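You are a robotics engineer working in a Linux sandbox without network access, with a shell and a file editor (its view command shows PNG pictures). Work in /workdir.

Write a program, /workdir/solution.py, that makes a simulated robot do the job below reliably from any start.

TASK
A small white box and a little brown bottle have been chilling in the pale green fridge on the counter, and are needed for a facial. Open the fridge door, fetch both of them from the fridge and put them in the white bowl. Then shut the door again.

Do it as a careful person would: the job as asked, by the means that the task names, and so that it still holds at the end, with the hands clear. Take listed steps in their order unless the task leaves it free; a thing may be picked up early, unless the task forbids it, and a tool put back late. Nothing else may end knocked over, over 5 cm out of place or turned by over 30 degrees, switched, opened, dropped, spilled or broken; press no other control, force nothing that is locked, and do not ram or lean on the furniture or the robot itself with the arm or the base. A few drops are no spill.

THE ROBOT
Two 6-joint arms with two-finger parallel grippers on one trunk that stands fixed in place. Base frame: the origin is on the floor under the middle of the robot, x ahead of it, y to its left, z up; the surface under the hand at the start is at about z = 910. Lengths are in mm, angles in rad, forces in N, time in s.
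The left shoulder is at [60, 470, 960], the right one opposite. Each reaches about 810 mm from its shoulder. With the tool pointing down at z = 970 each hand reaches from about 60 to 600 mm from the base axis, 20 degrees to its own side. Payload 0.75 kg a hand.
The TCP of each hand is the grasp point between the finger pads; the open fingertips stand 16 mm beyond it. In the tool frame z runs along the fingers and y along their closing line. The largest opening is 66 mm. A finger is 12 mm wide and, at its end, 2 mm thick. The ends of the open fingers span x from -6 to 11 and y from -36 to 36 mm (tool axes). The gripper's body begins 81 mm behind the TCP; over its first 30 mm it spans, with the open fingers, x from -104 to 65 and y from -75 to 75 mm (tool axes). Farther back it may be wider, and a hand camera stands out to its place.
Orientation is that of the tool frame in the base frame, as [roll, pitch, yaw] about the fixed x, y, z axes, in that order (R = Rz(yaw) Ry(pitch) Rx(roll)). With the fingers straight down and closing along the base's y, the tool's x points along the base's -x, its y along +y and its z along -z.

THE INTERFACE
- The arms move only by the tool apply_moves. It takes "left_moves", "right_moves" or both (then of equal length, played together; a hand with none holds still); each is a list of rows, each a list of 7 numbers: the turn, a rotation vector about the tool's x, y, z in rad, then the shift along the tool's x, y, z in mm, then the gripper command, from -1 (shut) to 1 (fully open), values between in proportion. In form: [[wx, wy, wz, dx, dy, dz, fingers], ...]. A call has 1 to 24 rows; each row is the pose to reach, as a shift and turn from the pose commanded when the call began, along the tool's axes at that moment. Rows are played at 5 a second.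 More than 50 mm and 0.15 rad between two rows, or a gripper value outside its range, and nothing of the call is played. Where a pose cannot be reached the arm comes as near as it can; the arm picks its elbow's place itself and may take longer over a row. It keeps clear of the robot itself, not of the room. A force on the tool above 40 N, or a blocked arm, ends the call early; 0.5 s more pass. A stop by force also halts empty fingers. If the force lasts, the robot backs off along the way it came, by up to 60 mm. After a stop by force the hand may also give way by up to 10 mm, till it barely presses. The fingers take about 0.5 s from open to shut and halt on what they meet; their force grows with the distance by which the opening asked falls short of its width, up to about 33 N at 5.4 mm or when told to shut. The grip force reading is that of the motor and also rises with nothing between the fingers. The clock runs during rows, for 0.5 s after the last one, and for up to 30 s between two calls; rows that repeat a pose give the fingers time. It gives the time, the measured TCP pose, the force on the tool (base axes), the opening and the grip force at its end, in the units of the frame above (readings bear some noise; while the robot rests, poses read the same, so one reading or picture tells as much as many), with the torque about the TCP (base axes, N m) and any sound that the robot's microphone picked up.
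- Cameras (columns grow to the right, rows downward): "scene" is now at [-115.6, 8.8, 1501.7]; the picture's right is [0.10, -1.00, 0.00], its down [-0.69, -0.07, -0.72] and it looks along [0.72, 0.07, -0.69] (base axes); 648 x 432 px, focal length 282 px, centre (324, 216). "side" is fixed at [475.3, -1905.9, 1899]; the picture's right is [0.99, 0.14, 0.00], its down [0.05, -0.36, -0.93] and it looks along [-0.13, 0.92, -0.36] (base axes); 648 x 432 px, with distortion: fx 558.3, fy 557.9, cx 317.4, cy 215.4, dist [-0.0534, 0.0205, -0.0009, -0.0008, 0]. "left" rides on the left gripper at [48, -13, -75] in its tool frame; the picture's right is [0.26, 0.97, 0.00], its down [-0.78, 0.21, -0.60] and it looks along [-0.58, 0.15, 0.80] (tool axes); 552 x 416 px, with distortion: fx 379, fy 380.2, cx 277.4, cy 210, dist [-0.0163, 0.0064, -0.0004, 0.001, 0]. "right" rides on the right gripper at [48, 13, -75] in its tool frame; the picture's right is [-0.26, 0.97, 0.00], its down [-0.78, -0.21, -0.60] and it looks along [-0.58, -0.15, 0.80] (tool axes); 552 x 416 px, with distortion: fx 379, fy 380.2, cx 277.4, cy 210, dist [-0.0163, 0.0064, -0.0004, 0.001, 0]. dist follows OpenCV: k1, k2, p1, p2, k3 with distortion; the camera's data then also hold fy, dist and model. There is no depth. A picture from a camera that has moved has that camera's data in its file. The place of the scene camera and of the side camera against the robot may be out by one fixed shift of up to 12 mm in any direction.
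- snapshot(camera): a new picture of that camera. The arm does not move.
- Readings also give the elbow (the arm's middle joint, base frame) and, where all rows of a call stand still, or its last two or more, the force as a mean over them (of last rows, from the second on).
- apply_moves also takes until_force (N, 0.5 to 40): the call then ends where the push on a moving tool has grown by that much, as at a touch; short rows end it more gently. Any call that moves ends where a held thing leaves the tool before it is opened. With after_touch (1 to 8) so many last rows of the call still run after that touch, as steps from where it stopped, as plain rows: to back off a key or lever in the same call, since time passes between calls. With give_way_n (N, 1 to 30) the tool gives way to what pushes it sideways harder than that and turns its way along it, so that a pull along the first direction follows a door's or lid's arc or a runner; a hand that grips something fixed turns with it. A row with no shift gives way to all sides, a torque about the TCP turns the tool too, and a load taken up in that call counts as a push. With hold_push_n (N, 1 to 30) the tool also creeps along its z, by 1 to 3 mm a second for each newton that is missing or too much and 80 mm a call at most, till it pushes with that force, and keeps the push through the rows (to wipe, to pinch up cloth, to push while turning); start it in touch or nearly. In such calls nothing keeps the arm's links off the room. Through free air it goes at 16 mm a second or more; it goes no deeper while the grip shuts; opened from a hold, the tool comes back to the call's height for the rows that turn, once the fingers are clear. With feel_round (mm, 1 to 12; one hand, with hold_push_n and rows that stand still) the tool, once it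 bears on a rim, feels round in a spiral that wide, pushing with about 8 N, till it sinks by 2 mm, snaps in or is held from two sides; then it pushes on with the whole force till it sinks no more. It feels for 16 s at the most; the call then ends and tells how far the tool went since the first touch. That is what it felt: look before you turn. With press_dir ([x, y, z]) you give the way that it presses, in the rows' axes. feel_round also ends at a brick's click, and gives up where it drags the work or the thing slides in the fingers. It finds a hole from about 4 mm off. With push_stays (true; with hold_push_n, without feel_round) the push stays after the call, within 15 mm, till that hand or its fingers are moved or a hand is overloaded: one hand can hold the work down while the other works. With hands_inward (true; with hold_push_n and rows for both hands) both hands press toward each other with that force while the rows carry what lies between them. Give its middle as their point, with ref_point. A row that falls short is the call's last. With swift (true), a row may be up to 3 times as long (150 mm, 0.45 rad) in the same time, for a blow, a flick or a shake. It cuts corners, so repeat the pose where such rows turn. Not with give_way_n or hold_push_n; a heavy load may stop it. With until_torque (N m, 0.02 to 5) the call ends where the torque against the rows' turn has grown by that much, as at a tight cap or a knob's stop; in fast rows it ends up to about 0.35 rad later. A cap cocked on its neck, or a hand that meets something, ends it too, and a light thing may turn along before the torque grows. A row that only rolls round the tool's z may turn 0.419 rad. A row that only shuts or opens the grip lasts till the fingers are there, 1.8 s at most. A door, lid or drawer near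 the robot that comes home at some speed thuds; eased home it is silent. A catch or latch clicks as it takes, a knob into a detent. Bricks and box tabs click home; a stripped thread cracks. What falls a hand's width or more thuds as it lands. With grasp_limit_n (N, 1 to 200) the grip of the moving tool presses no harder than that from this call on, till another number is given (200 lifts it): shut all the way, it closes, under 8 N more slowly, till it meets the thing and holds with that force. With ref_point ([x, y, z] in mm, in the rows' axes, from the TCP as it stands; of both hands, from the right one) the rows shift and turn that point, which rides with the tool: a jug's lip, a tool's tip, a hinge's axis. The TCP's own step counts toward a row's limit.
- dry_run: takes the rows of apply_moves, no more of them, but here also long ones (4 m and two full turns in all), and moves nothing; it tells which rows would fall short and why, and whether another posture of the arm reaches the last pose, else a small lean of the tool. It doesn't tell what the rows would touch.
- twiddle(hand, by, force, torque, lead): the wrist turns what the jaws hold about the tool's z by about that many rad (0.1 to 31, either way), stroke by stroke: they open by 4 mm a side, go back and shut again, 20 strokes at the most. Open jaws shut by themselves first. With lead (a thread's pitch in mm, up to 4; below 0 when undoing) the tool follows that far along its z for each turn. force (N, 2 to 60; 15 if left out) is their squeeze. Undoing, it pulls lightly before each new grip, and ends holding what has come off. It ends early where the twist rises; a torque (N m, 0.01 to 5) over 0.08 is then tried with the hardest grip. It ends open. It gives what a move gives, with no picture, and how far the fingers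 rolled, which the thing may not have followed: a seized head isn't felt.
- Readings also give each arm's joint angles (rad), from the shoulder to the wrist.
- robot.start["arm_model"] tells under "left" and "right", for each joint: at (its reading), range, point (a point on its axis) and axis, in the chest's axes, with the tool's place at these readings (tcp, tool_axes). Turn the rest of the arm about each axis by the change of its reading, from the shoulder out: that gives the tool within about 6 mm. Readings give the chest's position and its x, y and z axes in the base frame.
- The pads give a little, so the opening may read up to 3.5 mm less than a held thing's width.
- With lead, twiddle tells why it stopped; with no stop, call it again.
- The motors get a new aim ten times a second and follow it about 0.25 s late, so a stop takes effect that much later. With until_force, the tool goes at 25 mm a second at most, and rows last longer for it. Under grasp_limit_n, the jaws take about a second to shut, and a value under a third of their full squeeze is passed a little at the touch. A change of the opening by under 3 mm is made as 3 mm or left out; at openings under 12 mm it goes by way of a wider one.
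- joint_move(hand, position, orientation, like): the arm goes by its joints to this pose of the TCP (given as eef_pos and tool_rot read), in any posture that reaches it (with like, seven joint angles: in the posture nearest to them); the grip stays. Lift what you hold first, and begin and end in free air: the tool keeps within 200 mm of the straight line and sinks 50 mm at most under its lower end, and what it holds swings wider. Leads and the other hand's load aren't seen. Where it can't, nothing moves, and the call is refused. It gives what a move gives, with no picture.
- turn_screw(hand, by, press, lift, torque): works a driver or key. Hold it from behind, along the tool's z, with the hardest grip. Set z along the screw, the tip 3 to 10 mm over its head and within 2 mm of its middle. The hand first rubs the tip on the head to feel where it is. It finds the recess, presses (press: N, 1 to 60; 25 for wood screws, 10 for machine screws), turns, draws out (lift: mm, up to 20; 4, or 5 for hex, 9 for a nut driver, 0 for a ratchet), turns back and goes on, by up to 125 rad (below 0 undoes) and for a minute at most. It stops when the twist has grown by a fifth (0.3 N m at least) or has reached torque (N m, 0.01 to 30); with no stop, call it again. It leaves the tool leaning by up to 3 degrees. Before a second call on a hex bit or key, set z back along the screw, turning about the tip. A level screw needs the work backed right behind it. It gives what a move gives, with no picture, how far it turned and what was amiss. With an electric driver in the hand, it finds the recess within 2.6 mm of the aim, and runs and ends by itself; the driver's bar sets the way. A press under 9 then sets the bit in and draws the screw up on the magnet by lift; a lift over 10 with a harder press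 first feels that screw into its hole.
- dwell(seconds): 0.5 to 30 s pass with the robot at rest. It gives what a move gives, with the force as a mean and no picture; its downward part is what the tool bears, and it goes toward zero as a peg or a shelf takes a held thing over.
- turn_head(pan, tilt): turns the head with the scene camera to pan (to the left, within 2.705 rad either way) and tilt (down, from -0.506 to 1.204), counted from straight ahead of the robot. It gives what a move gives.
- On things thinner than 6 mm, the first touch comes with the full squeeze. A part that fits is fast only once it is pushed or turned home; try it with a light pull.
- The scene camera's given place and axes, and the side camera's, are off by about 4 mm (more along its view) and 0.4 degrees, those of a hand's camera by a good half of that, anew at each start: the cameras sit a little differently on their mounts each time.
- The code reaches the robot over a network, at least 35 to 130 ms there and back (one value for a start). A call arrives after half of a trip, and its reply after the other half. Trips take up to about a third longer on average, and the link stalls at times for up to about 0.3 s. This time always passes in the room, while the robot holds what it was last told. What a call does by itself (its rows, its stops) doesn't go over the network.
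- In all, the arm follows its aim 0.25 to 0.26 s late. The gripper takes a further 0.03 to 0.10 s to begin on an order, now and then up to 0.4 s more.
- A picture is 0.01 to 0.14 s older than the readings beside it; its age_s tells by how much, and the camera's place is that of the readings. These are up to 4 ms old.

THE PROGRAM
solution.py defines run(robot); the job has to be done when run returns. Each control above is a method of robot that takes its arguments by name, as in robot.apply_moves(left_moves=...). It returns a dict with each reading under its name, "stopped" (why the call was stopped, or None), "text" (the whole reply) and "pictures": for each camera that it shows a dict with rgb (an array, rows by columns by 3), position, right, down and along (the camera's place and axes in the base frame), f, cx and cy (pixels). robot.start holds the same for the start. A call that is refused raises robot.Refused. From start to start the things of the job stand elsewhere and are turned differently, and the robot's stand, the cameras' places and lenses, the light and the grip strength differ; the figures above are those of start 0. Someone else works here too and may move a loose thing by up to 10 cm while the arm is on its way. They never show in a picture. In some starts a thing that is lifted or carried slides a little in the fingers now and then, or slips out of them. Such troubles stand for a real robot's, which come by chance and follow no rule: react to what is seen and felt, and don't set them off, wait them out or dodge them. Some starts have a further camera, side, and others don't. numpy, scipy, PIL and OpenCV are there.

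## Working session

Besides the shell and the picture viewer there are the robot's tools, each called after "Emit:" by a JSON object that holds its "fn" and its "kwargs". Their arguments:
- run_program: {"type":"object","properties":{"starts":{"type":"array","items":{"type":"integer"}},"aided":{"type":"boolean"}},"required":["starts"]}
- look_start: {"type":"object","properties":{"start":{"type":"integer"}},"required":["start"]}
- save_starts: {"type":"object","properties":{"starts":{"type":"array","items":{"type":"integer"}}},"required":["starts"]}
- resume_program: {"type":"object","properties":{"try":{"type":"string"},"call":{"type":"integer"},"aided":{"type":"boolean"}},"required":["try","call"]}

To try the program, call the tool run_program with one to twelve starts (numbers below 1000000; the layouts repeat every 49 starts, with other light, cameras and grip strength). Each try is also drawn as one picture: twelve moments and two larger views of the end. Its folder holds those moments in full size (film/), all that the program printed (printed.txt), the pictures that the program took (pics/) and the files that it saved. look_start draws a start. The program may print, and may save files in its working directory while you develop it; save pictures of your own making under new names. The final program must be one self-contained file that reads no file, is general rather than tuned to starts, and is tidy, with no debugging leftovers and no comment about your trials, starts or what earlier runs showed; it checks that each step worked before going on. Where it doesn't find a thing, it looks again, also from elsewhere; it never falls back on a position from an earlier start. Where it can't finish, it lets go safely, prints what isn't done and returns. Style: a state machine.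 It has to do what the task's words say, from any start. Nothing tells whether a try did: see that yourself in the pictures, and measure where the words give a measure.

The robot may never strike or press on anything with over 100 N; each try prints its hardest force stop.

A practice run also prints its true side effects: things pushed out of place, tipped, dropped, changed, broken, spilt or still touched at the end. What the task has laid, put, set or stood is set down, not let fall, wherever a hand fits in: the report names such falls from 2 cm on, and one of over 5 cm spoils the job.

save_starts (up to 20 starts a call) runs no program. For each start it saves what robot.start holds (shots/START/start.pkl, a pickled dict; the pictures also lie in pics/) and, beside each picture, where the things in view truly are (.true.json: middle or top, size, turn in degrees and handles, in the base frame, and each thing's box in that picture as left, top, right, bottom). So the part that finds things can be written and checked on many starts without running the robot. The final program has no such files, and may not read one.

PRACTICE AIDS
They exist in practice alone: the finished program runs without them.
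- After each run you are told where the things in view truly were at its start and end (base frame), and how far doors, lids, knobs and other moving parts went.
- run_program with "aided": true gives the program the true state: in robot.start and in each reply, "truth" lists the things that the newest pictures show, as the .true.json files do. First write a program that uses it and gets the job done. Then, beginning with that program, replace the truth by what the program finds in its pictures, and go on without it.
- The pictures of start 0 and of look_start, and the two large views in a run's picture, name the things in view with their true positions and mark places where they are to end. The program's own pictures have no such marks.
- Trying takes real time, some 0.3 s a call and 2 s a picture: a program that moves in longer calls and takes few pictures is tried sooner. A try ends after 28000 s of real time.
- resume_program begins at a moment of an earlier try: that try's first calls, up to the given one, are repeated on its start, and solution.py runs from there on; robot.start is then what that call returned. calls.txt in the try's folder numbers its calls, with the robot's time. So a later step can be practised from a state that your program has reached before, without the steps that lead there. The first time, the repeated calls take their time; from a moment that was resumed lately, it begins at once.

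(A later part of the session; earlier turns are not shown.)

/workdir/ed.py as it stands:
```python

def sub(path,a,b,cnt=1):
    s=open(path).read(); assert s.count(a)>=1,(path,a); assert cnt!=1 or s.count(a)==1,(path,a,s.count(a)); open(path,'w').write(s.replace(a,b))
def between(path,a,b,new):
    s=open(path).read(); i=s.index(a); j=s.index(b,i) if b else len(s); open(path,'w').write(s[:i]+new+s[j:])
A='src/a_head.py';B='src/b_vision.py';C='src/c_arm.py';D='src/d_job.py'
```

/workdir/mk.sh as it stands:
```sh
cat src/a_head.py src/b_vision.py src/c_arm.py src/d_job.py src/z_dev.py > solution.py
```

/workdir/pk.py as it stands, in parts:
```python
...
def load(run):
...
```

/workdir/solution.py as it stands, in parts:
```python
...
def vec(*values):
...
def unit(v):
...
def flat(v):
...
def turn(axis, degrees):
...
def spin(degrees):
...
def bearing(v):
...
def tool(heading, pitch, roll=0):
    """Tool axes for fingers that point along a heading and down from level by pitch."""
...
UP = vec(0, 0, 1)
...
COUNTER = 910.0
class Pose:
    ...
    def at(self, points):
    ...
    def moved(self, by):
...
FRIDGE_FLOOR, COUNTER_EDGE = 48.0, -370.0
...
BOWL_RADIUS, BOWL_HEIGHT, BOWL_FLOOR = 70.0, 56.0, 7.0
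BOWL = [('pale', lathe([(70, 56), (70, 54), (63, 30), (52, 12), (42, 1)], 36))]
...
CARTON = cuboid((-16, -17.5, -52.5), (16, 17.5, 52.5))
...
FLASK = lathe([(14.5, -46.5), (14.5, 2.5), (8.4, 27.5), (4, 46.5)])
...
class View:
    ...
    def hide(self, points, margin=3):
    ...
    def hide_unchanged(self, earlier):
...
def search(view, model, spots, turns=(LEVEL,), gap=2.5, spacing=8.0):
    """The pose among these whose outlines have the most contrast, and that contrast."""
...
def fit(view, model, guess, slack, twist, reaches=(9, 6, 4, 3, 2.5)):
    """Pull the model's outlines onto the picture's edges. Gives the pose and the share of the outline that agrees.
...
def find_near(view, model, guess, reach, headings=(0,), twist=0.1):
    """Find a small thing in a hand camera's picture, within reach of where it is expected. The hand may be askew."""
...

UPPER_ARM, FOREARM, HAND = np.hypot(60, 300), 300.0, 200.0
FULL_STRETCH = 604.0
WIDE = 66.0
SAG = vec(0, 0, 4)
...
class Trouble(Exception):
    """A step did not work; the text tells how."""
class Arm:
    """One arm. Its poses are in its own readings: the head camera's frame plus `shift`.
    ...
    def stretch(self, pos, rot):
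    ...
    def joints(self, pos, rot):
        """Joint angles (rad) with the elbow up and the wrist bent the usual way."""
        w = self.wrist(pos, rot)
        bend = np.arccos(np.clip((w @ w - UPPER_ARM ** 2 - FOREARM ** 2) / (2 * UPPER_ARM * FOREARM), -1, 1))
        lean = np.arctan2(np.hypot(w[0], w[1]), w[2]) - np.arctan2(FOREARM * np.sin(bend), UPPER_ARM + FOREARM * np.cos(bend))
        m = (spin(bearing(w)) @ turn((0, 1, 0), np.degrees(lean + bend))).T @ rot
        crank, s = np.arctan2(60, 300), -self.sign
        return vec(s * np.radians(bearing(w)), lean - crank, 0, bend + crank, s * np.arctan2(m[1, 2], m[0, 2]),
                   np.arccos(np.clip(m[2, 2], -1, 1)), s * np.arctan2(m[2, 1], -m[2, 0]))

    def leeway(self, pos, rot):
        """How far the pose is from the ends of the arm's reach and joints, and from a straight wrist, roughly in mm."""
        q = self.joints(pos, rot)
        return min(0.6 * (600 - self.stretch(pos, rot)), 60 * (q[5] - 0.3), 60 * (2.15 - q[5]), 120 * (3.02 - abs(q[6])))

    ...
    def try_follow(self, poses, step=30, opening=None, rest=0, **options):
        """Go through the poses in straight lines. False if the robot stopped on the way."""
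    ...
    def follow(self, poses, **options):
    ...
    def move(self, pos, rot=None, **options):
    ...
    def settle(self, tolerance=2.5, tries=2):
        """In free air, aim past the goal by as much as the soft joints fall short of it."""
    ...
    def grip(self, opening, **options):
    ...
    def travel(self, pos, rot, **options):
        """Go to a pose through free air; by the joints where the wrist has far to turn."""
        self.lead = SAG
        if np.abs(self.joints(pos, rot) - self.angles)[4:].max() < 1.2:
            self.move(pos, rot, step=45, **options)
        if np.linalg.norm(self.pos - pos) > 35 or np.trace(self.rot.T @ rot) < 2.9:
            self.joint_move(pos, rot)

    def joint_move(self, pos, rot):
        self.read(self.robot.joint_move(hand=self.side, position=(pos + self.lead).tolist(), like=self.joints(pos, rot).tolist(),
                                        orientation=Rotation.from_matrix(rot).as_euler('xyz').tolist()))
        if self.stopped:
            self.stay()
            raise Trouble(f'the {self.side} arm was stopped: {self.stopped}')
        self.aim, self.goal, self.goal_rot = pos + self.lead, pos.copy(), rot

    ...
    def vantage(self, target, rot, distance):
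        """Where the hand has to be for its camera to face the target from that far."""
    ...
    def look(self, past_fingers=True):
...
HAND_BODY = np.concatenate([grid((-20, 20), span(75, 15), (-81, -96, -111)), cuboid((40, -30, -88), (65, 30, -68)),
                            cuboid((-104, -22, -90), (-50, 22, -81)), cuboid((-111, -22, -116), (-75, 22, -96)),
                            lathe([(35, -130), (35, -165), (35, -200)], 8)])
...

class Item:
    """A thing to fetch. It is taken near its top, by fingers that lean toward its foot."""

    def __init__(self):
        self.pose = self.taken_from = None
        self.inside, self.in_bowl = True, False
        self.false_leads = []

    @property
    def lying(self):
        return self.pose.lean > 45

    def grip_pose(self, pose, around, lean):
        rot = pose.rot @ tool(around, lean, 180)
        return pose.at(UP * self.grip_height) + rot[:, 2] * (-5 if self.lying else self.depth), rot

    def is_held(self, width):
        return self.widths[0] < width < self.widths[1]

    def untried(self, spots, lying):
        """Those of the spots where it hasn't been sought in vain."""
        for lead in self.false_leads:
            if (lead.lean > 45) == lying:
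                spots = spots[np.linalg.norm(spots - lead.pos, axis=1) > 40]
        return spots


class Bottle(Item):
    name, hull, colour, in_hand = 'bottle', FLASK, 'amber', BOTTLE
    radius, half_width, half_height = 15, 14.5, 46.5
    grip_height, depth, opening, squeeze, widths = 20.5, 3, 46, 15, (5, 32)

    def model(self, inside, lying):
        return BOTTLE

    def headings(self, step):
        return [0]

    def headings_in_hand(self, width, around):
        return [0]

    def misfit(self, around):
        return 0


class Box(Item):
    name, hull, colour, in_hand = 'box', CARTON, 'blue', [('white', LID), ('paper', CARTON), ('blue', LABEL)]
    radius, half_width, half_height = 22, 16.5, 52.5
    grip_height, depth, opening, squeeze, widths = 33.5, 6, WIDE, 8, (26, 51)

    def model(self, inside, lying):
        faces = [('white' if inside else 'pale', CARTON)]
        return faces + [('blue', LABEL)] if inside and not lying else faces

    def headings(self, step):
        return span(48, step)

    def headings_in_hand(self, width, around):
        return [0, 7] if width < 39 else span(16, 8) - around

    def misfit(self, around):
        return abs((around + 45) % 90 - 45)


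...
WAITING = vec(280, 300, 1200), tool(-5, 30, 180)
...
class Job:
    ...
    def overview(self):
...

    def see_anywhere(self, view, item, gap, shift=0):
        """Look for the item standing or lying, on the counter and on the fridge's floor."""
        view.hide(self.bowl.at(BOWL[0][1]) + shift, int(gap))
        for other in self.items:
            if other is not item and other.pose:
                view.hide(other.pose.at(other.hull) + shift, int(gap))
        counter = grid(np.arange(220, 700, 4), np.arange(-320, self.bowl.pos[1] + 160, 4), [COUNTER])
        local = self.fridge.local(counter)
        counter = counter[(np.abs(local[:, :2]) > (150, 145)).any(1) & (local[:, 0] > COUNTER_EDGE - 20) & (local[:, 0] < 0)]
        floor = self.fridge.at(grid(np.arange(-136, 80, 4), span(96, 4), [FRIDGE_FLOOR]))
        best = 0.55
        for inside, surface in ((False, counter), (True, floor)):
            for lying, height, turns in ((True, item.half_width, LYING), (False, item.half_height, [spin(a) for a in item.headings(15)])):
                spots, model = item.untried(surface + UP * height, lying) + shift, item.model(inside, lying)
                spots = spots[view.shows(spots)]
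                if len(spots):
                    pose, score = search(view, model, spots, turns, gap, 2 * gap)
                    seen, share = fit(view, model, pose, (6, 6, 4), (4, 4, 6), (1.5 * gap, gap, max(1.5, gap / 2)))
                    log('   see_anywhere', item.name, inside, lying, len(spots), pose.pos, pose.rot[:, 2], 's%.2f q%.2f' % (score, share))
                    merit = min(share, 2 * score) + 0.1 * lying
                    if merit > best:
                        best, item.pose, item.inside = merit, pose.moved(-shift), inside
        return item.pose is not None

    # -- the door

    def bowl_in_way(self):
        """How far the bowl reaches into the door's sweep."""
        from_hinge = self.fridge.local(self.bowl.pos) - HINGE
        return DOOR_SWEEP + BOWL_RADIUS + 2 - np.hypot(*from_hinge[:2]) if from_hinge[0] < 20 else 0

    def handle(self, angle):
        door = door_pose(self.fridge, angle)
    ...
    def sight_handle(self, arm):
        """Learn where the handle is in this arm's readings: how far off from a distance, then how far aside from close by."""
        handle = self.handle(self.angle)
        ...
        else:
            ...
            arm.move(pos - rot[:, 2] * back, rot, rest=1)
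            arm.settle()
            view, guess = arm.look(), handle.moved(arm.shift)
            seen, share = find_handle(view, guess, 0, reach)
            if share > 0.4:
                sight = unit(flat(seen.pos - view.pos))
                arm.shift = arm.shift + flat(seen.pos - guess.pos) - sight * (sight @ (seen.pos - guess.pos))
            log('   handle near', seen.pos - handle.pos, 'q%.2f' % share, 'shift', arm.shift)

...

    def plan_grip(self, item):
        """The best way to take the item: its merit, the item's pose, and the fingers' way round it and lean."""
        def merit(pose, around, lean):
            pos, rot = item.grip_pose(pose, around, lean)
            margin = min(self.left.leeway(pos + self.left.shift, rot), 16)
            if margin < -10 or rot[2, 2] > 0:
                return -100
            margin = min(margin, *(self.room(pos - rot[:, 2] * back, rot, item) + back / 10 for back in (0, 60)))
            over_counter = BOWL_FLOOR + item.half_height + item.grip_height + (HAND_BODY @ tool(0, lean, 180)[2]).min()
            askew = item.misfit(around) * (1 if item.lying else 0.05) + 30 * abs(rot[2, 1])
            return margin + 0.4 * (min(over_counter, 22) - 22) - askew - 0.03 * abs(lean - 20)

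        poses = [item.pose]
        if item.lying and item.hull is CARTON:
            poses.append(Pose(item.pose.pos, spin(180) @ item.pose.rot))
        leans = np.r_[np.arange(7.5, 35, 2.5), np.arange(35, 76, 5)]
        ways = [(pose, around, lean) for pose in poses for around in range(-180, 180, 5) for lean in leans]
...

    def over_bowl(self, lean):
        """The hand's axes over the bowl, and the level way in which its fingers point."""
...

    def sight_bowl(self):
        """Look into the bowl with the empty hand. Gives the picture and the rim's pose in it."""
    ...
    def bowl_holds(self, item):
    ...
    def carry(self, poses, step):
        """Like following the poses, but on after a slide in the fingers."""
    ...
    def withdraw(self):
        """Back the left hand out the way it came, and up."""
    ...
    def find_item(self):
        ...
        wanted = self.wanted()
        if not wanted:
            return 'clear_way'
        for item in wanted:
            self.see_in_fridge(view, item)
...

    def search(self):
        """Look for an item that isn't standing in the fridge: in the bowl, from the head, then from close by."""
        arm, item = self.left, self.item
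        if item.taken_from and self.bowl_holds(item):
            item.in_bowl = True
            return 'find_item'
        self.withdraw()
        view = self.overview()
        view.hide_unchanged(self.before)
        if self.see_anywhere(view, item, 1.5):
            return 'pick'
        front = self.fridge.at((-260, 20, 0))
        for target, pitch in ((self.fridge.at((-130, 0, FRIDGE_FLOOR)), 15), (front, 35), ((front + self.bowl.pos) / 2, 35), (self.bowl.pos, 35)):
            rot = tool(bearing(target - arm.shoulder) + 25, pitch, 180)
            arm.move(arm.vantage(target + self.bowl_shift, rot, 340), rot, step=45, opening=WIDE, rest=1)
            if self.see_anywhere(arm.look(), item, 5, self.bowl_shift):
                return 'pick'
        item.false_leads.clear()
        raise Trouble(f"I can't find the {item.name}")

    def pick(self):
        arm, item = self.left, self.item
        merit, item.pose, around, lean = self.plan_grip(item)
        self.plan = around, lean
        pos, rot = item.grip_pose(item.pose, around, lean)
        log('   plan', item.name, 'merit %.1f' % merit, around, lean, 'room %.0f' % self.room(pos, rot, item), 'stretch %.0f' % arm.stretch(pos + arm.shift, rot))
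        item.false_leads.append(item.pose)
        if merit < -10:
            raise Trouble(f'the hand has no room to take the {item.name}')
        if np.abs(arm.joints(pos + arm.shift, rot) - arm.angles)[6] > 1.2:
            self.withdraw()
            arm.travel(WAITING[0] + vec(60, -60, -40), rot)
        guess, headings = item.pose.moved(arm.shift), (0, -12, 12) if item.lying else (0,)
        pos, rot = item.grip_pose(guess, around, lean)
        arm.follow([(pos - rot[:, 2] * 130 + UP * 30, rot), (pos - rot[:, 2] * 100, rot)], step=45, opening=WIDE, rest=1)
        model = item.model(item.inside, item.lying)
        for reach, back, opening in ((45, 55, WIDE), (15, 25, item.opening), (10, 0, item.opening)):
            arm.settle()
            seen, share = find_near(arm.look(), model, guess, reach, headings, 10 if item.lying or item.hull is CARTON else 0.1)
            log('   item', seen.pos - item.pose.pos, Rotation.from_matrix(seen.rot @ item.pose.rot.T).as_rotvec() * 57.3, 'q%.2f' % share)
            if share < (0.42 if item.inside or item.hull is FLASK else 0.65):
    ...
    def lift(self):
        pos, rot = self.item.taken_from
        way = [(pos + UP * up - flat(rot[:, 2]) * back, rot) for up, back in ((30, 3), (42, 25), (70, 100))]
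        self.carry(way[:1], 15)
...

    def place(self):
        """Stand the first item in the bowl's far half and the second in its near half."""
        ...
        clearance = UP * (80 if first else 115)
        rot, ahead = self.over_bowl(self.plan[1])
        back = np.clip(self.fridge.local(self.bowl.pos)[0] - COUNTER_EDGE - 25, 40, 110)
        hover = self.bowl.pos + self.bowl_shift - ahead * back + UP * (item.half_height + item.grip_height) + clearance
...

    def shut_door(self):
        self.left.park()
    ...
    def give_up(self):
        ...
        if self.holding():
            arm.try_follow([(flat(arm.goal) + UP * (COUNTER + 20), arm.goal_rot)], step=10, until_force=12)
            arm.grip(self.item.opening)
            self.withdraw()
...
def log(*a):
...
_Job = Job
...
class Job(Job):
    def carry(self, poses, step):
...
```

View /workdir/m.png

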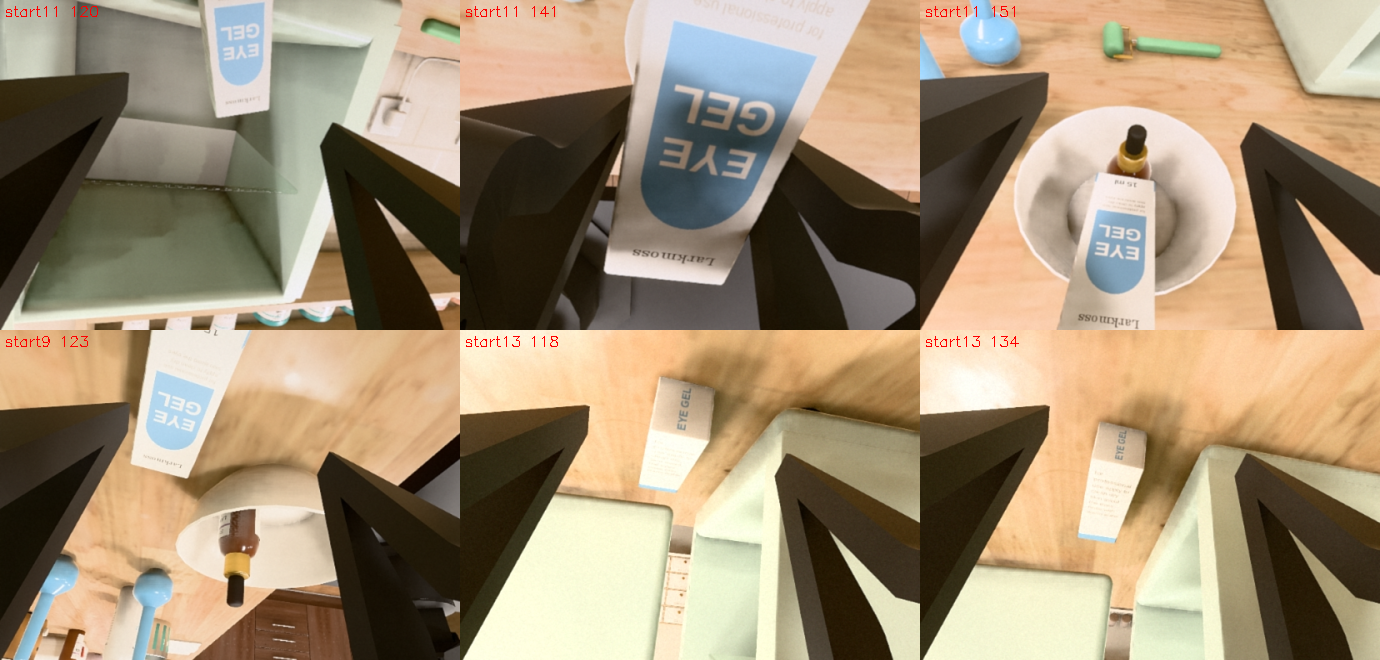

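```bash
cd /workdir && cat > /tmp/e.py <<'EOF'
from ed import *
# ---- arm
sub(C,"UPPER_ARM, FOREARM, HAND = np.hypot(60, 300), 300.0, 200.0\n","UPPER_ARM, FOREARM, HAND = np.hypot(60, 300), 300.0, 200.0\nCRANK = np.arctan2(60, 300)\n")
between(C,"        crank, s = np.arctan2(60, 300), -self.sign","    def leeway(",'''        s = -self.sign
        return vec(s * np.radians(bearing(w)), lean - CRANK, 0, bend + CRANK, s * np.arctan2(m[1, 2], m[0, 2]),
                   np.arccos(np.clip(m[2, 2], -1, 1)), s * np.arctan2(m[2, 1], -m[2, 0]))

    def pose_at(self, q):
        """The inverse of `joints`."""
        s = -self.sign
        upper, lower = (Rotation.from_euler('ZY', (s * q[0], lean)) for lean in (q[1] + CRANK, q[1] + q[3]))
        rot = (lower * Rotation.from_euler('ZYZ', (s * q[4], q[5], s * q[6]))).as_matrix()
        return self.shoulder + upper.apply(UP * UPPER_ARM) + lower.apply(UP * FOREARM) + rot[:, 2] * HAND, rot

''')
between(C,"        if np.linalg.norm(self.pos - pos) > 35 or np.trace","    def joint_move(",'''        if np.linalg.norm(self.pos - pos) > 35 or np.trace(self.rot.T @ rot) < 2.9:
            try:
                self.joint_move(pos, rot)
            except self.robot.Refused:
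                self.follow([self.pose_at(q) for q in np.linspace(self.joints(self.pos, self.rot), self.joints(pos, rot), 12)], step=45)

''')
# ---- items
between(D,"class Item:","    def is_held(self, width):",'''class Item:
    """A thing to fetch. It is taken near its top, by fingers that lean toward its foot; lying, it may be taken by either end."""

    def __init__(self):
        self.pose = self.way_out = None
        self.inside, self.in_bowl = True, False
        self.false_leads = []

    @property
    def lying(self):
        return self.pose.lean > 45

    @property
    def opening(self):
        return WIDE if self.pose is None or self.lying else self.snug_opening

    def grip_pose(self, pose, around, lean):
        if self.lying:
            rot = tool(bearing(-pose.rot[:, 2]) + around, 90 - lean)
            return pose.at(UP * self.grip_height * (1 if abs(around) < 90 else -1)) - rot[:, 2] * 5, rot
        rot = pose.rot @ tool(around, lean, 180)
        return pose.at(UP * self.grip_height) + rot[:, 2] * self.depth, rot

    def misfit(self, around):
        """What speaks against coming from this side."""
        if not self.lying:
            return self.misfit_standing(around)
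        aslant = abs((around + 90) % 180 - 90)
        return 0.15 * aslant + 100 * (aslant > 30) + self.misfit_head_down * (abs(around) > 90)

''')
sub(D,"grip_height, depth, opening, squeeze, widths = 20.5, 3, 46, 15, (5, 32)\n","grip_height, depth, snug_opening, squeeze, widths = 20.5, 3, 46, 15, (5, 32)\n    misfit_head_down = 20\n")
sub(D,"grip_height, depth, opening, squeeze, widths = 33.5, 6, WIDE, 8, (26, 51)\n","grip_height, depth, snug_opening, squeeze, widths = 33.5, 6, WIDE, 8, (26, 51)\n    misfit_head_down = 0\n")
sub(D,"    def misfit(self, around):\n        return 0\n","    def misfit_standing(self, around):\n        return 0\n")
sub(D,"    def misfit(self, around):\n        return abs((around + 45) % 90 - 45)\n","    def misfit_standing(self, around):\n        return 0.05 * abs((around + 45) % 90 - 45)\n")
between(D,"    def plan_grip(self, item):","    def over_bowl(",'''    def plan_grip(self, item):
        """The best way to take the item: its merit, and the fingers' way round it and lean."""
        def merit(around, lean):
            pos, rot = item.grip_pose(item.pose, around, lean)
            reach = min(self.left.leeway(pos + self.left.shift - rot[:, 2] * back, rot) for back in (0, 40 * (not item.inside)))
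            if reach < -10 or item.misfit(around) > 99:
                return -100
            room = min(self.room(pos - rot[:, 2] * back, rot, item) + back / 10 for back in (0, 60))
            margin = min(reach, 16, room if item.inside else room - 8)
            over_counter = BOWL_FLOOR + item.half_height + item.grip_height + (HAND_BODY @ tool(0, lean, 180)[2]).min()
            return margin + 0.4 * (min(over_counter, 22) - 22) - item.misfit(around) - 0.03 * abs(lean - 20)

        leans = np.r_[np.arange(7.5, 35, 2.5), np.arange(35, 76, 5)]
        return max((merit(around, lean), around, lean) for around in range(-180, 180, 5) for lean in leans)

''')
between(D,"    def see_anywhere(self, view, item, gap, shift=0):","        view.hide(self.bowl.at(BOWL",'''    def see_anywhere(self, view, item, gap, shift=0):
        """Ways in which the item may be standing or lying, on the counter or the fridge's floor: merit, pose, and whether inside."""
''')
sub(D,"        best = 0.55\n        for inside, surface","        leads = []\n        for inside, surface")
between(D,"                    seen, share = fit(view, model, pose, (6, 6, 4)","    # -- the door",'''                    share = fit(view, model, pose, (6, 6, 4), (4, 4, 6), (1.5 * gap, gap, max(1.5, gap / 2)))[1]
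                    log('   see_anywhere', item.name, inside, lying, len(spots), pose.pos, pose.rot[:, 2], 's%.2f q%.2f' % (score, share))
                    leads.append((min(share, 2 * score) + 0.05 * lying, pose.moved(-shift), inside))
        return sorted((lead for lead in leads if lead[0] > 0.55), key=lambda lead: -lead[0])

''')
sub(D,'''    def sight_bowl(self):''','''    def look_at(self, target, pitch, distance):
        arm = self.left
        rot = tool(bearing(target - arm.shoulder) + 25, pitch, 180)
        arm.move(arm.vantage(target + self.bowl_shift, rot, distance), rot, step=45, opening=WIDE, rest=1)
        return arm.look()

    def sight_item(self, view, guess, inside, reach, headings=(0, -12, 12)):
        """The item's pose in a picture from the left hand, and the share of its outline that agrees."""
        item, lying = self.item, guess.lean > 45
        return find_near(view, item.model(inside, lying), guess, reach, headings if lying else (0,), 10 if lying or item.hull is CARTON else 0.1)

    def sight_bowl(self):''')
between(D,"    def search(self):","    def place(self):",'''    def search(self):
        """Look for an item that isn't standing in the fridge: in the bowl, from the head, then from close by."""
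        item = self.item
        if item.way_out and self.bowl_holds(item):
            item.in_bowl = True
            return 'find_item'
        self.withdraw()
        view = self.overview()
        view.hide_unchanged(self.before)
        leads = self.see_anywhere(view, item, 1.5)
        front = self.fridge.at((-260, 20, 0))
        for target, pitch in ((self.fridge.at((-130, 0, FRIDGE_FLOOR)), 15), (front, 35), ((front + self.bowl.pos) / 2, 35), (self.bowl.pos, 35)):
            leads = leads or self.see_anywhere(self.look_at(target, pitch, 340), item, 5, self.bowl_shift)
        if not leads:
            item.false_leads.clear()
            raise Trouble(f"I can't find the {item.name}")
        if len(leads) > 1:
            view = self.look_at(leads[0][1].pos, 25, 320)
            leads = [(merit + self.sight_item(view, pose.moved(self.bowl_shift), inside, 50)[1], pose, inside) for merit, pose, inside in leads]
            log('   votes', [(round(m, 2), p.pos, round(p.lean), i) for m, p, i in leads])
        _, item.pose, item.inside = max(leads, key=lambda lead: lead[0])
        self.withdraw()
        return 'pick'

    def pick(self):
        arm, item = self.left, self.item
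        merit, around, lean = self.plan_grip(item)
        self.plan = around, lean
        guess = item.pose.moved(arm.shift)
        pos, rot = item.grip_pose(guess, around, lean)
        log('   plan', item.name, 'merit %.1f' % merit, around, lean, 'room %.0f' % self.room(pos - arm.shift, rot, item), 'stretch %.0f' % arm.stretch(pos, rot))
        item.false_leads.append(item.pose)
        if merit < -10 - 20 * item.lying:
            raise Trouble(f'the hand has no room to take the {item.name}')
        if np.abs(arm.joints(pos, rot) - arm.angles)[6] > 1.2:
            arm.travel(WAITING[0] + vec(60, -60, -40), rot)
        arm.follow([(pos - rot[:, 2] * 130 + UP * 30, rot), (pos - rot[:, 2] * 100, rot)], step=45, opening=WIDE, rest=1)
        for reach, back, opening in ((45, 55, WIDE), (15, 25, item.opening), (10, 0, item.opening)):
            arm.settle()
            guess, share = self.sight_item(arm.look(), guess, item.inside, reach)
            log('   item', guess.pos - item.pose.pos, Rotation.from_matrix(guess.rot @ item.pose.rot.T).as_rotvec() * 57.3, 'q%.2f' % share)
            if share < (0.42 if item.inside or item.hull is FLASK else 0.65):
                raise Trouble(f"the {item.name} isn't where it seemed to be")
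            pos, turned = item.grip_pose(guess, around, lean)
            rot = turned if item.lying else rot
            arm.move(pos - rot[:, 2] * back, rot, step=20, opening=opening, rest=1)
        item.false_leads.clear()
        if not item.lying:
            arm.settle()
            arm.shift = guess.pos - item.pose.pos
        arm.grip(0, grasp_limit_n=item.squeeze)
        if not item.is_held(arm.width):
            raise Trouble(f'the fingers missed the {item.name}')
        steps = ((0, 0), (30, 3), (42, 25), (70, 100)) if item.inside else ((0, 0), (30, 3), (120, 15))
        item.way_out = [(pos + UP * up - flat(rot[:, 2]) * back, rot) for up, back in steps]
        return 'lift'

    def lift(self):
        self.carry(self.item.way_out[1:2], 15)
        self.left.settle(20, 1)
        self.carry(self.item.way_out[2:], 15)
        return 'place'

''')
sub(D,'''        rot, ahead = self.over_bowl(self.plan[1])
''','''        if item.lying or not item.inside:
            self.withdraw()
        rot, ahead = self.over_bowl(self.plan[1])
''')
sub(D,'''        arm.settle()
        self.carry([(target - UP * 3, rot)], 6)
''','''        arm.settle()
        if np.linalg.norm(arm.pos - arm.goal) > 20:
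            self.carry([(target + clearance, rot)], 25)
            raise Trouble("the hand doesn't get to the bowl")
        self.carry([(target - UP * 3, rot)], 6)
''')
between(D,'        pos, rot = self.item.taken_from\n        self.withdraw()',"    def shut_door(self):",'''        way_in = self.item.way_out[::-1]
        self.withdraw()
        self.left.travel(WAITING[0] + vec(60, -60, -40), way_in[0][1])
        self.carry(way_in, 15)
        return 'find_item'

''')
sub(D,'''        if not wanted:
            return 'clear_way'
''','''        if not wanted:
            return 'clear_way' if all(item.inside or item.in_bowl for item in self.items) else 'give_up'
''')
sub(D,'''            arm.try_follow([(flat(arm.goal) + UP * (COUNTER + 20), arm.goal_rot)], step=10, until_force=12)
''','''            arm.try_follow([(flat(arm.pos) + UP * (COUNTER + 10), arm.rot)], step=10, until_force=25)
''')
EOF
python3 /tmp/e.py && grep -n "taken_from" src/*.py; sh mk.sh && cat > /tmp/t.py <<'EOF'
import pickle,numpy as np,time
import solution as S
class R: start=pickle.load(open('shots/0/start.pkl','rb')); Refused=Exception
for side in('left','right'):
    a=S.Arm(R,side)
    for p in (a.home,S.WAITING,(S.vec(400,100*a.sign,950),S.tool(-60*a.sign,50))):
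        q=a.joints(*p); b=a.pose_at(q); print(np.abs(b[0]-p[0]).max().round(3),np.abs(b[1]-p[1]).max().round(4),end='; ')
a=S.Arm(R,'left')
print()
for q0 in ([0.85,0.39,0,0.76,-0.23,2.19,2.2],[0.55,-0.04,0,1.22,0.28,1.78,-0.87],[0.42,-0.05,0,1.39,0.52,1.71,1.82]):
    print([a.pose_at(q)[0].round().astype(int).tolist() for q in np.linspace(q0,a.joints(*S.WAITING),6)])
# feasibility map of lying picks
j=S._Job(R); j.fridge=S.Pose(S.vec(620,-50,910)); j.bowl=S.Pose(S.vec(380,230,910)); j.angle=95
for it in j.items:
  it.inside=False
  for p in ((420,-60),(380,-60),(420,30),(370,60),(330,-20)):
    out=[]
    for h in range(0,360,45):
        it.pose=S.Pose(S.vec(*p,910+it.half_width),S.spin(h)@S.turn((0,1,0),90))
        t=time.time(); m=j.plan_grip(it); out.append('%4.0f/%4d/%2d'%m)
    print(it.name,p,*out,'%.1fs'%(time.time()-t))
  it.pose=None
EOF
PYTHONPATH=. python3 /tmp/t.py
```

```text
Traceback (most recent call last):
  File "/tmp/t.py", line 2, in <module>
    import solution as S
  File "/workdir/solution.py", line 10, in <module>
    import cv2
ModuleNotFoundError: No module named 'cv2'
```

```bash
cd /workdir && cp /tmp/t.py t28.py && python3 t28.py
```

```text
0.0 0.0; 0.0 0.0; 0.0 0.0; 0.0 0.0; 229.911 0.0; 0.0 0.0; 
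[[353, 192, 1145], [335, 209, 1167], [319, 232, 1185], [305, 258, 1198], [293, 281, 1203], [280, 300, 1200]]
[[337, 236, 1187], [316, 249, 1175], [301, 266, 1171], [293, 283, 1175], [287, 295, 1185], [280, 300, 1200]]
[[339, 238, 1158], [311, 249, 1141], [295, 267, 1137], [288, 285, 1147], [285, 296, 1169], [280, 300, 1200]]
bottle (420, -60)  -12/-180/45  -27/  25/27    3/  30/40    8/   0/30    8/   0/45  -47/-155/27  -17/-150/40  -12/-180/30 0.3s
bottle (380, -60)  -12/-180/45    3/  30/30    8/   0/45    8/   0/30    8/   0/45  -17/-150/30  -12/-180/45  -12/-180/30 0.3s
bottle (420, 30)  -12/-180/45  -15/ 160/45   -3/  30/30    8/   0/30    8/   0/45    5/ -20/45  -23/-150/30  -12/-180/30 0.3s
bottle (370, 60)  -10/  10/10   -8/ -10/12   -6/   0/12    5/  15/30    8/   0/45    8/   0/30  -13/ -30/10  -15/-165/30 0.3s
bottle (330, -20)  -11/  30/30    7/   5/30    8/   0/45    8/   0/30    8/   0/45    3/ -30/45  -12/-180/45  -12/-180/30 0.3s
box (420, -60)   10/-180/45  -31/  30/22    3/  30/40   10/   0/22   10/   0/45  -31/-150/22    3/-150/40   10/-180/22 0.3s
box (380, -60)   10/-180/45   -1/  30/30   10/   0/22   10/   0/22   10/   0/45   -1/-150/30   10/-180/22   10/-180/22 0.3s
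box (420, 30)   10/-180/22    6/ 160/45   -5/  20/30   10/   0/22   10/   0/22    6/ -20/45   -5/-160/30   10/-180/22 0.3s
box (370, 60)   10/-180/22   10/-180/22    3/   0/12    8/  15/20   10/   0/22   10/   0/22    3/-180/12    8/-165/20 0.3s
box (330, -20)   10/-180/22   10/   0/22   10/   0/22   10/   0/22   10/   0/22   10/-180/22   10/-180/22   10/-180/22 0.3s
```

```bash
cd /workdir && cat > /tmp/e.py <<'EOF'
from ed import *
sub(D,'''"""The best way to take the item: its merit, and the fingers' way round it and lean."""
        def merit(around, lean):''','''"""The best way to take the item: its merit, the margin it leaves, and the fingers' way round it and lean."""
        def rated(around, lean):''')
sub(D,"                return -100\n            room =","                return -100, -100\n            room =")
sub(D,"- item.misfit(around) - 0.03 * abs(lean - 20)\n","- item.misfit(around) - 0.03 * abs(lean - 20), margin\n")
sub(D,"max((merit(around, lean), around, lean) for","max((*rated(around, lean), around, lean) for")
sub(D,"merit, around, lean = self.plan_grip(item)","merit, margin, around, lean = self.plan_grip(item)")
sub(D,"if merit < -10 - 20 * item.lying:","if margin < -12:")
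EOF
python3 /tmp/e.py; cat > x4.py <<'EOF'

class Job(Job):
    def carry(self, poses, step):
        seed = int(abs(self.robot.start['left_eef_pos'][0] * 10 + self.robot.start['right_eef_pos'][1] * 10))
        name, where = SCEN[seed % len(SCEN)]
        for pose in poses:
            key = (self.item.name, self.tries[self.item.name])
            self.cnt = getattr(self, 'cnt', Counter()); self.cnt[key] += 1
            k, frac = where
            if key == (name, 1) and self.cnt[key] == k:
                arm = self.left
                log('   INJECT drop', name, where)
                mid = arm.goal + (pose[0] - arm.goal) * frac
                arm.try_follow([(mid, arm.goal_rot)], step=step)
                if name == 'bottle':
                    arm.try_follow([(mid, turn(arm.goal_rot[:, 1], 14 if seed % 3 else -14) @ arm.goal_rot @ spin(12 * (seed % 5 - 2)))], step=step)
                arm.try_follow([(mid + unit(pose[0] - mid + 1e-3) * 40, arm.goal_rot)], step=step, opening=60)
                arm.try_follow([(arm.goal + UP * 25 - flat(arm.goal_rot[:, 2]) * 25, arm.goal_rot)]); arm.grip(0)
            _Job.carry(self, [pose], step)
SCEN = [(n, w) for n in ('bottle', 'box') for w in ((2, 0.8), (3, 0.5), (3, 0.9), (5, 0.4))]
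EOF
sh mk.sh && cat x4.py >> solution.py && python3 -c "import solution"
```

```text
(no output)
```

Emit:
{"fn": "run_program", "kwargs": {"starts": [0,12,20,23,9,18,13,14], "aided": true}}

```text
start 0: the program ran to its end; ended at 204 s after 168 calls; force stops 0; side effects: none; picture: runs/025_start0/film.png
truly, at the start (base frame, mm): skincare fridge door middle [463.0, -49.0, 1070.0], turned to 0.0 degrees (shut 0.0, open 115.0); manicure soak bowl middle [364.0, 211.0, 938.0], turned 3.0 degrees; coconut oil bottle middle [430.0, 510.0, 979.0], turned -90.0 degrees; cooling globe middle [400.0, 410.0, 972.0], turned 90.0 degrees; almond oil bottle middle [430.0, 610.0, 979.0], turned -90.0 degrees; cooling globe middle [520.0, 410.0, 972.0], turned 90.0 degrees; teal wax pot middle [400.0, 730.0, 954.0], turned 90.0 degrees; skincare fridge power switch middle [530.0, -189.0, 960.0], turned to -10.0 degrees (shut -10.0, open 10.0); jade roller stone middle [550.0, 295.0, 921.0], turned to 1.6 degrees (shut 0.0, open 360.0); massage oil warmer power switch middle [626.0, 555.0, 945.0], turned to -10.0 degrees (shut -10.0, open 10.0); skincare fridge middle [620.0, -50.0, 1065.0], turned -90.0 degrees; jade roller middle [550.0, 233.0, 918.0], turned 180.0 degrees; massage oil warmer middle [680.0, 550.0, 965.0], turned -90.0 degrees
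truly, at the end (base frame, mm): skincare fridge door middle [463.0, -48.0, 1070.0], turned to 0.0 degrees (shut 0.0, open 115.0); lavender oil bottle middle [384.0, 212.0, 960.0], turned 96.0 degrees; manicure soak bowl middle [362.0, 215.0, 938.0], turned 0.0 degrees; eye gel box middle [347.0, 216.0, 966.0], turned 87.0 degrees; coconut oil bottle middle [430.0, 510.0, 979.0], turned -90.0 degrees; cooling globe middle [400.0, 410.0, 972.0], turned 90.0 degrees; almond oil bottle middle [430.0, 610.0, 979.0], turned -90.0 degrees; cooling globe middle [520.0, 410.0, 972.0], turned 90.0 degrees; teal wax pot middle [400.0, 730.0, 954.0], turned 90.0 degrees; jade roller stone middle [550.0, 295.0, 921.0], turned to 1.6 degrees (shut 0.0, open 360.0); skincare fridge power switch middle [529.0, -188.0, 960.0], turned to -10.0 degrees (shut -10.0, open 10.0)
truly, parts that move: skincare fridge door turns from 0 (shut) to 115 (open) degrees: 0 at the start, 0 to 96.5 on the way, 0 at the end; skincare fridge power switch turns from -10 (shut) to 10 (open) degrees: -10 at the start, -10 to -10 on the way, -10 at the end; jade roller stone turns from 0 (shut) to 360 (open) degrees: 1.6 at the start, 1.6 to 1.6 on the way, 1.6 at the end; massage oil warmer power switch turns from -10 (shut) to 10 (open) degrees: -10 at the start, -10 to -10 on the way, -10 at the end; third warming counter cupboard door turns from 0 (shut) to 94 (open) degrees: 0 at the start, 0 to 0 on the way, 0 at the end
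place: the bottle slipped out of the fingers
Both are in the bowl and the door is shut.

start 12: the program ran to its end; ended at 440 s after 355 calls; force stops 13, the hardest at 40 N; side effects: soak bowl was pushed out of place; picture: runs/025_start12/film.png
truly, at the start (base frame, mm): skincare fridge door middle [463.0, -49.0, 1070.0], turned to 0.0 degrees (shut 0.0, open 115.0); manicure soak bowl middle [350.0, 212.0, 938.0], turned -34.0 degrees; skincare fridge middle [620.0, -50.0, 1065.0], turned -90.0 degrees; cooling globe middle [400.0, 410.0, 972.0], turned 90.0 degrees; jade roller middle [550.0, 233.0, 918.0], turned 180.0 degrees; jade roller stone middle [550.0, 295.0, 921.0], turned to 1.6 degrees (shut 0.0, open 360.0)
truly, at the end (base frame, mm): skincare fridge door middle [466.0, 6.0, 1070.0], turned to 12.8 degrees (shut 0.0, open 115.0); lavender oil bottle middle [497.0, 1.0, 924.0], turned 176.0 degrees; manicure soak bowl middle [504.0, 202.0, 938.0], turned -53.0 degrees; eye gel box middle [523.0, 200.0, 966.0], turned 134.0 degrees; coconut oil bottle middle [430.0, 510.0, 979.0], turned -90.0 degrees; cooling globe middle [400.0, 410.0, 972.0], turned 90.0 degrees; almond oil bottle middle [430.0, 610.0, 979.0], turned -90.0 degrees; cooling globe middle [520.0, 410.0, 972.0], turned 90.0 degrees; teal wax pot middle [400.0, 730.0, 954.0], turned 90.0 degrees; jade roller stone middle [552.0, 299.0, 921.0], turned to 16.2 degrees (shut 0.0, open 360.0)
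truly, parts that move: skincare fridge door turns from 0 (shut) to 115 (open) degrees: 0 at the start, 0 to 96.6 on the way, 12.8 at the end; jade roller stone turns from 0 (shut) to 360 (open) degrees: 1.6 at the start, 1.6 to 16.2 on the way, 16.2 at the end; massage oil warmer power switch turns from -10 (shut) to 10 (open) degrees: -10 at the start, -10 to -10 on the way, -10 at the end
lift: the bottle slipped out of the fingers
place: the left arm was stopped: stopped in row 9 (left hand): the force on the tool passed its limit at 40 N (the readings are from after the stop); the commanded pose is now the measured one
place: the left arm was stopped: stopped in row 10 (left hand): the force on the tool passed its limit at 40 N (the readings are from after the stop); the commanded pose is now the measured one
place: the hand doesn't get to the bowl
place: the hand doesn't get to the bowl
pick: the bottle isn't where it seemed to be
search: I can't find the bottle
search: I can't find the bottle
search: I can't find the bottle
search: I can't find the bottle
shut_door: the door is still ajar
Not done: the bottle is not in the bowl

start 20: the program ran to its end; ended at 210 s after 162 calls; force stops 22, the hardest at 40 N; side effects: none; picture: runs/025_start20/film.png
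truly, at the start (base frame, mm): skincare fridge door middle [513.0, 1.0, 1070.0], turned to 0.0 degrees (shut 0.0, open 115.0); manicure soak bowl middle [365.0, 318.0, 938.0], turned -35.0 degrees; cooling globe middle [450.0, 460.0, 972.0], turned 90.0 degrees; jade roller middle [600.0, 283.0, 918.0], turned 180.0 degrees
truly, at the end (base frame, mm): skincare fridge door middle [502.0, 5.0, 1070.0], turned to 0.0 degrees (shut 0.0, open 115.0); manicure soak bowl middle [365.0, 318.0, 938.0], turned -35.0 degrees; cooling globe middle [450.0, 460.0, 972.0], turned 90.0 degrees; coconut oil bottle middle [480.0, 560.0, 979.0], turned -90.0 degrees; almond oil bottle middle [480.0, 660.0, 979.0], turned -90.0 degrees; cooling globe middle [570.0, 460.0, 972.0], turned 90.0 degrees; jade roller stone middle [600.0, 345.0, 921.0], turned to 1.6 degrees (shut 0.0, open 360.0)
truly, parts that move: skincare fridge door turns from 0 (shut) to 115 (open) degrees: 0 at the start, 0 to 1.7 on the way, 0 at the end; jade roller stone turns from 0 (shut) to 360 (open) degrees: 1.6 at the start, 1.6 to 1.6 on the way, 1.6 at the end
open_door: the right arm was stopped: stopped in row 5 (right hand): the force on the tool passed its limit at 40 N (the readings are from after the stop); the commanded pose is now the measured one
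open_door: the right arm was stopped: stopped in row 8 (right hand): the force on the tool passed its limit at 40 N (the readings are from after the stop); the commanded pose is now the measured one
open_door: the right arm was stopped: stopped in row 8 (right hand): the force on the tool passed its limit at 40 N (the readings are from after the stop); the commanded pose is now the measured one
open_door: the right arm was stopped: stopped in row 9 (right hand): the force on the tool passed its limit at 40 N (the readings are from after the stop); the commanded pose is now the measured one
Not done: the bottle is not in the bowl; the box is not in the bowl

start 23: the program ran to its end; ended at 257 s after 198 calls; force stops 0; side effects: none; picture: runs/025_start23/film.png
truly, at the start (base frame, mm): skincare fridge door middle [563.0, 1.0, 1070.0], turned to 0.0 degrees (shut 0.0, open 115.0); manicure soak bowl middle [403.0, 257.0, 938.0], turned -69.0 degrees; eye gel box middle [600.0, -20.0, 1010.0], turned 90.0 degrees
truly, at the end (base frame, mm): skincare fridge door middle [563.0, -1.0, 1070.0], turned to 0.0 degrees (shut 0.0, open 115.0); lavender oil bottle middle [411.0, 252.0, 960.0], turned -136.0 degrees; manicure soak bowl middle [396.0, 256.0, 938.0], turned -72.0 degrees; eye gel box middle [379.0, 253.0, 966.0], turned 85.0 degrees; cooling globe middle [500.0, 460.0, 972.0], turned 90.0 degrees; coconut oil bottle middle [530.0, 560.0, 979.0], turned -90.0 degrees; almond oil bottle middle [530.0, 660.0, 979.0], turned -90.0 degrees; cooling globe middle [620.0, 460.0, 972.0], turned 90.0 degrees
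truly, parts that move: skincare fridge door turns from 0 (shut) to 115 (open) degrees: 0 at the start, 0 to 95.6 on the way, 0 at the end; jade roller stone turns from 0 (shut) to 360 (open) degrees: 1.6 at the start, 1.6 to 1.6 on the way, 1.6 at the end; skincare fridge power switch turns from -10 (shut) to 10 (open) degrees: -10 at the start, -10 to -10 on the way, -10 at the end; right warming counter cupboard door turns from 0 (shut) to 94 (open) degrees: 0 at the start, 0 to 0 on the way, 0 at the end
lift: the bottle slipped out of the fingers
place: the bottle slipped out of the fingers
Both are in the bowl and the door is shut.

start 9: the program ran to its end; ended at 310 s after 260 calls; force stops 0; side effects: none; picture: runs/025_start9/film.png
truly, at the start (base frame, mm): skincare fridge door middle [513.0, 1.0, 1070.0], turned to 0.0 degrees (shut 0.0, open 115.0); manicure soak bowl middle [367.0, 246.0, 938.0], turned 69.0 degrees; cooling globe middle [450.0, 460.0, 972.0], turned 90.0 degrees; jade roller middle [600.0, 283.0, 918.0], turned 180.0 degrees; jade roller stone middle [600.0, 345.0, 921.0], turned to 1.6 degrees (shut 0.0, open 360.0); skincare fridge middle [670.0, 0.0, 1065.0], turned -90.0 degrees; cooling globe middle [570.0, 460.0, 972.0], turned 90.0 degrees
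truly, at the end (base frame, mm): skincare fridge door middle [367.0, -137.0, 1070.0], turned to 97.4 degrees (shut 0.0, open 115.0); lavender oil bottle middle [345.0, 262.0, 951.0], turned 87.0 degrees; manicure soak bowl middle [367.0, 246.0, 938.0], turned 69.0 degrees; eye gel box middle [467.0, 212.0, 955.0], turned -102.0 degrees; cooling globe middle [450.0, 460.0, 972.0], turned 90.0 degrees; coconut oil bottle middle [480.0, 560.0, 979.0], turned -90.0 degrees; almond oil bottle middle [480.0, 660.0, 979.0], turned -90.0 degrees; cooling globe middle [570.0, 460.0, 972.0], turned 90.0 degrees
truly, parts that move: skincare fridge door turns from 0 (shut) to 115 (open) degrees: 0 at the start, 0 to 97.4 on the way, 97.4 at the end; jade roller stone turns from 0 (shut) to 360 (open) degrees: 1.6 at the start, 1.6 to 1.6 on the way, 1.6 at the end
place: the box slipped out of the fingers
place: I don't see the box in the bowl
pick: the box isn't where it seemed to be
pick: the box isn't where it seemed to be
pick: the box isn't where it seemed to be
pick: the hand has no room to take the box
pick: the box isn't where it seemed to be
Not done: the box is not in the bowl; the door may not be shut

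start 18: the program ran to its end; ended at 222 s after 177 calls; force stops 1, the hardest at 40 N; side effects: none; picture: runs/025_start18/film.png
truly, at the start (base frame, mm): skincare fridge door middle [513.0, 1.0, 1070.0], turned to 0.0 degrees (shut 0.0, open 115.0); manicure soak bowl middle [384.0, 222.0, 938.0], turned 166.0 degrees; skincare fridge middle [670.0, 0.0, 1065.0], turned -90.0 degrees
truly, at the end (base frame, mm): skincare fridge door middle [510.0, -8.0, 1070.0], turned to 0.0 degrees (shut 0.0, open 115.0); lavender oil bottle middle [405.0, 216.0, 961.0], turned 96.0 degrees; manicure soak bowl middle [384.0, 222.0, 938.0], turned 166.0 degrees; eye gel box middle [368.0, 222.0, 966.0], turned -102.0 degrees; cooling globe middle [450.0, 460.0, 972.0], turned 90.0 degrees; coconut oil bottle middle [480.0, 560.0, 979.0], turned -90.0 degrees; almond oil bottle middle [480.0, 660.0, 979.0], turned -90.0 degrees; cooling globe middle [570.0, 460.0, 972.0], turned 90.0 degrees
truly, parts that move: skincare fridge door turns from 0 (shut) to 115 (open) degrees: 0 at the start, 0 to 94.3 on the way, 0 at the end; jade roller stone turns from 0 (shut) to 360 (open) degrees: 1.6 at the start, 1.6 to 1.6 on the way, 1.6 at the end; right warming counter cupboard door turns from 0 (shut) to 94 (open) degrees: 0 at the start, 0 to 0 on the way, 0 at the end
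lift: the box slipped out of the fingers
Both are in the bowl and the door is shut.

start 13: the program ran to its end; ended at 305 s after 248 calls; force stops 0; side effects: none; picture: runs/025_start13/film.png
truly, at the start (base frame, mm): skincare fridge door middle [463.0, -49.0, 1070.0], turned to 0.0 degrees (shut 0.0, open 115.0); manicure soak bowl middle [349.0, 223.0, 938.0], turned 117.0 degrees; skincare fridge middle [620.0, -50.0, 1065.0], turned -90.0 degrees; cooling globe middle [400.0, 410.0, 972.0], turned 90.0 degrees; jade roller middle [550.0, 233.0, 918.0], turned 180.0 degrees; jade roller stone middle [550.0, 295.0, 921.0], turned to 1.6 degrees (shut 0.0, open 360.0)
truly, at the end (base frame, mm): skincare fridge door middle [317.0, -182.0, 1070.0], turned to 95.5 degrees (shut 0.0, open 115.0); lavender oil bottle middle [345.0, 181.0, 955.0], turned 101.0 degrees; manicure soak bowl middle [349.0, 223.0, 938.0], turned 117.0 degrees; eye gel box middle [439.0, 163.0, 957.0], turned -44.0 degrees; coconut oil bottle middle [430.0, 510.0, 979.0], turned -90.0 degrees; cooling globe middle [400.0, 410.0, 972.0], turned 90.0 degrees; almond oil bottle middle [430.0, 610.0, 979.0], turned -90.0 degrees; cooling globe middle [520.0, 410.0, 972.0], turned 90.0 degrees; teal wax pot middle [400.0, 730.0, 954.0], turned 90.0 degrees; jade roller stone middle [550.0, 295.0, 921.0], turned to 1.6 degrees (shut 0.0, open 360.0)
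truly, parts that move: skincare fridge door turns from 0 (shut) to 115 (open) degrees: 0 at the start, 0 to 95.7 on the way, 95.5 at the end; jade roller stone turns from 0 (shut) to 360 (open) degrees: 1.6 at the start, 1.6 to 1.6 on the way, 1.6 at the end
lift: the box slipped out of the fingers
place: I don't see the box in the bowl
pick: the box isn't where it seemed to be
pick: the box isn't where it seemed to be
pick: the left arm was stopped: stopped in row 5 (left hand): the arm was blocked (hand on something outside); the commanded pose is now the measured one
pick: the hand has no room to take the box
pick: the box isn't where it seemed to be
Not done: the box is not in the bowl; the door may not be shut

start 14: the program ran to its end; ended at 286 s after 222 calls; force stops 0; side effects: eye gel box was dropped, not set down; eye gel box was let fall 15 cm into its place; picture: runs/025_start14/film.png
truly, at the start (base frame, mm): skincare fridge door middle [513.0, -49.0, 1070.0], turned to 0.0 degrees (shut 0.0, open 115.0); manicure soak bowl middle [420.0, 167.0, 938.0], turned -175.0 degrees; cooling globe middle [450.0, 410.0, 972.0], turned 90.0 degrees; jade roller middle [600.0, 233.0, 918.0], turned 180.0 degrees; skincare fridge middle [670.0, -50.0, 1065.0], turned -90.0 degrees
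truly, at the end (base frame, mm): skincare fridge door middle [365.0, -200.0, 1070.0], turned to 94.4 degrees (shut 0.0, open 115.0); lavender oil bottle middle [438.0, 152.0, 961.0], turned 91.0 degrees; manicure soak bowl middle [420.0, 167.0, 938.0], turned -175.0 degrees; eye gel box middle [442.0, -90.0, 928.0], turned 117.0 degrees; cooling globe middle [450.0, 410.0, 972.0], turned 90.0 degrees; coconut oil bottle middle [480.0, 510.0, 979.0], turned -90.0 degrees; almond oil bottle middle [480.0, 610.0, 979.0], turned -90.0 degrees; cooling globe middle [570.0, 410.0, 972.0], turned 90.0 degrees; teal wax pot middle [450.0, 730.0, 954.0], turned 90.0 degrees
truly, parts that move: skincare fridge door turns from 0 (shut) to 115 (open) degrees: 0 at the start, 0 to 100.1 on the way, 94.4 at the end; jade roller stone turns from 0 (shut) to 360 (open) degrees: 1.6 at the start, 1.6 to 1.6 on the way, 1.6 at the end
lift: the box slipped out of the fingers
pick: the box isn't where it seemed to be
pick: the hand has no room to take the box
pick: the hand has no room to take the box
pick: the box isn't where it seemed to be
pick: the hand has no room to take the box
pick: the box isn't where it seemed to be
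Not done: the box is not in the bowl; the door may not be shut
```

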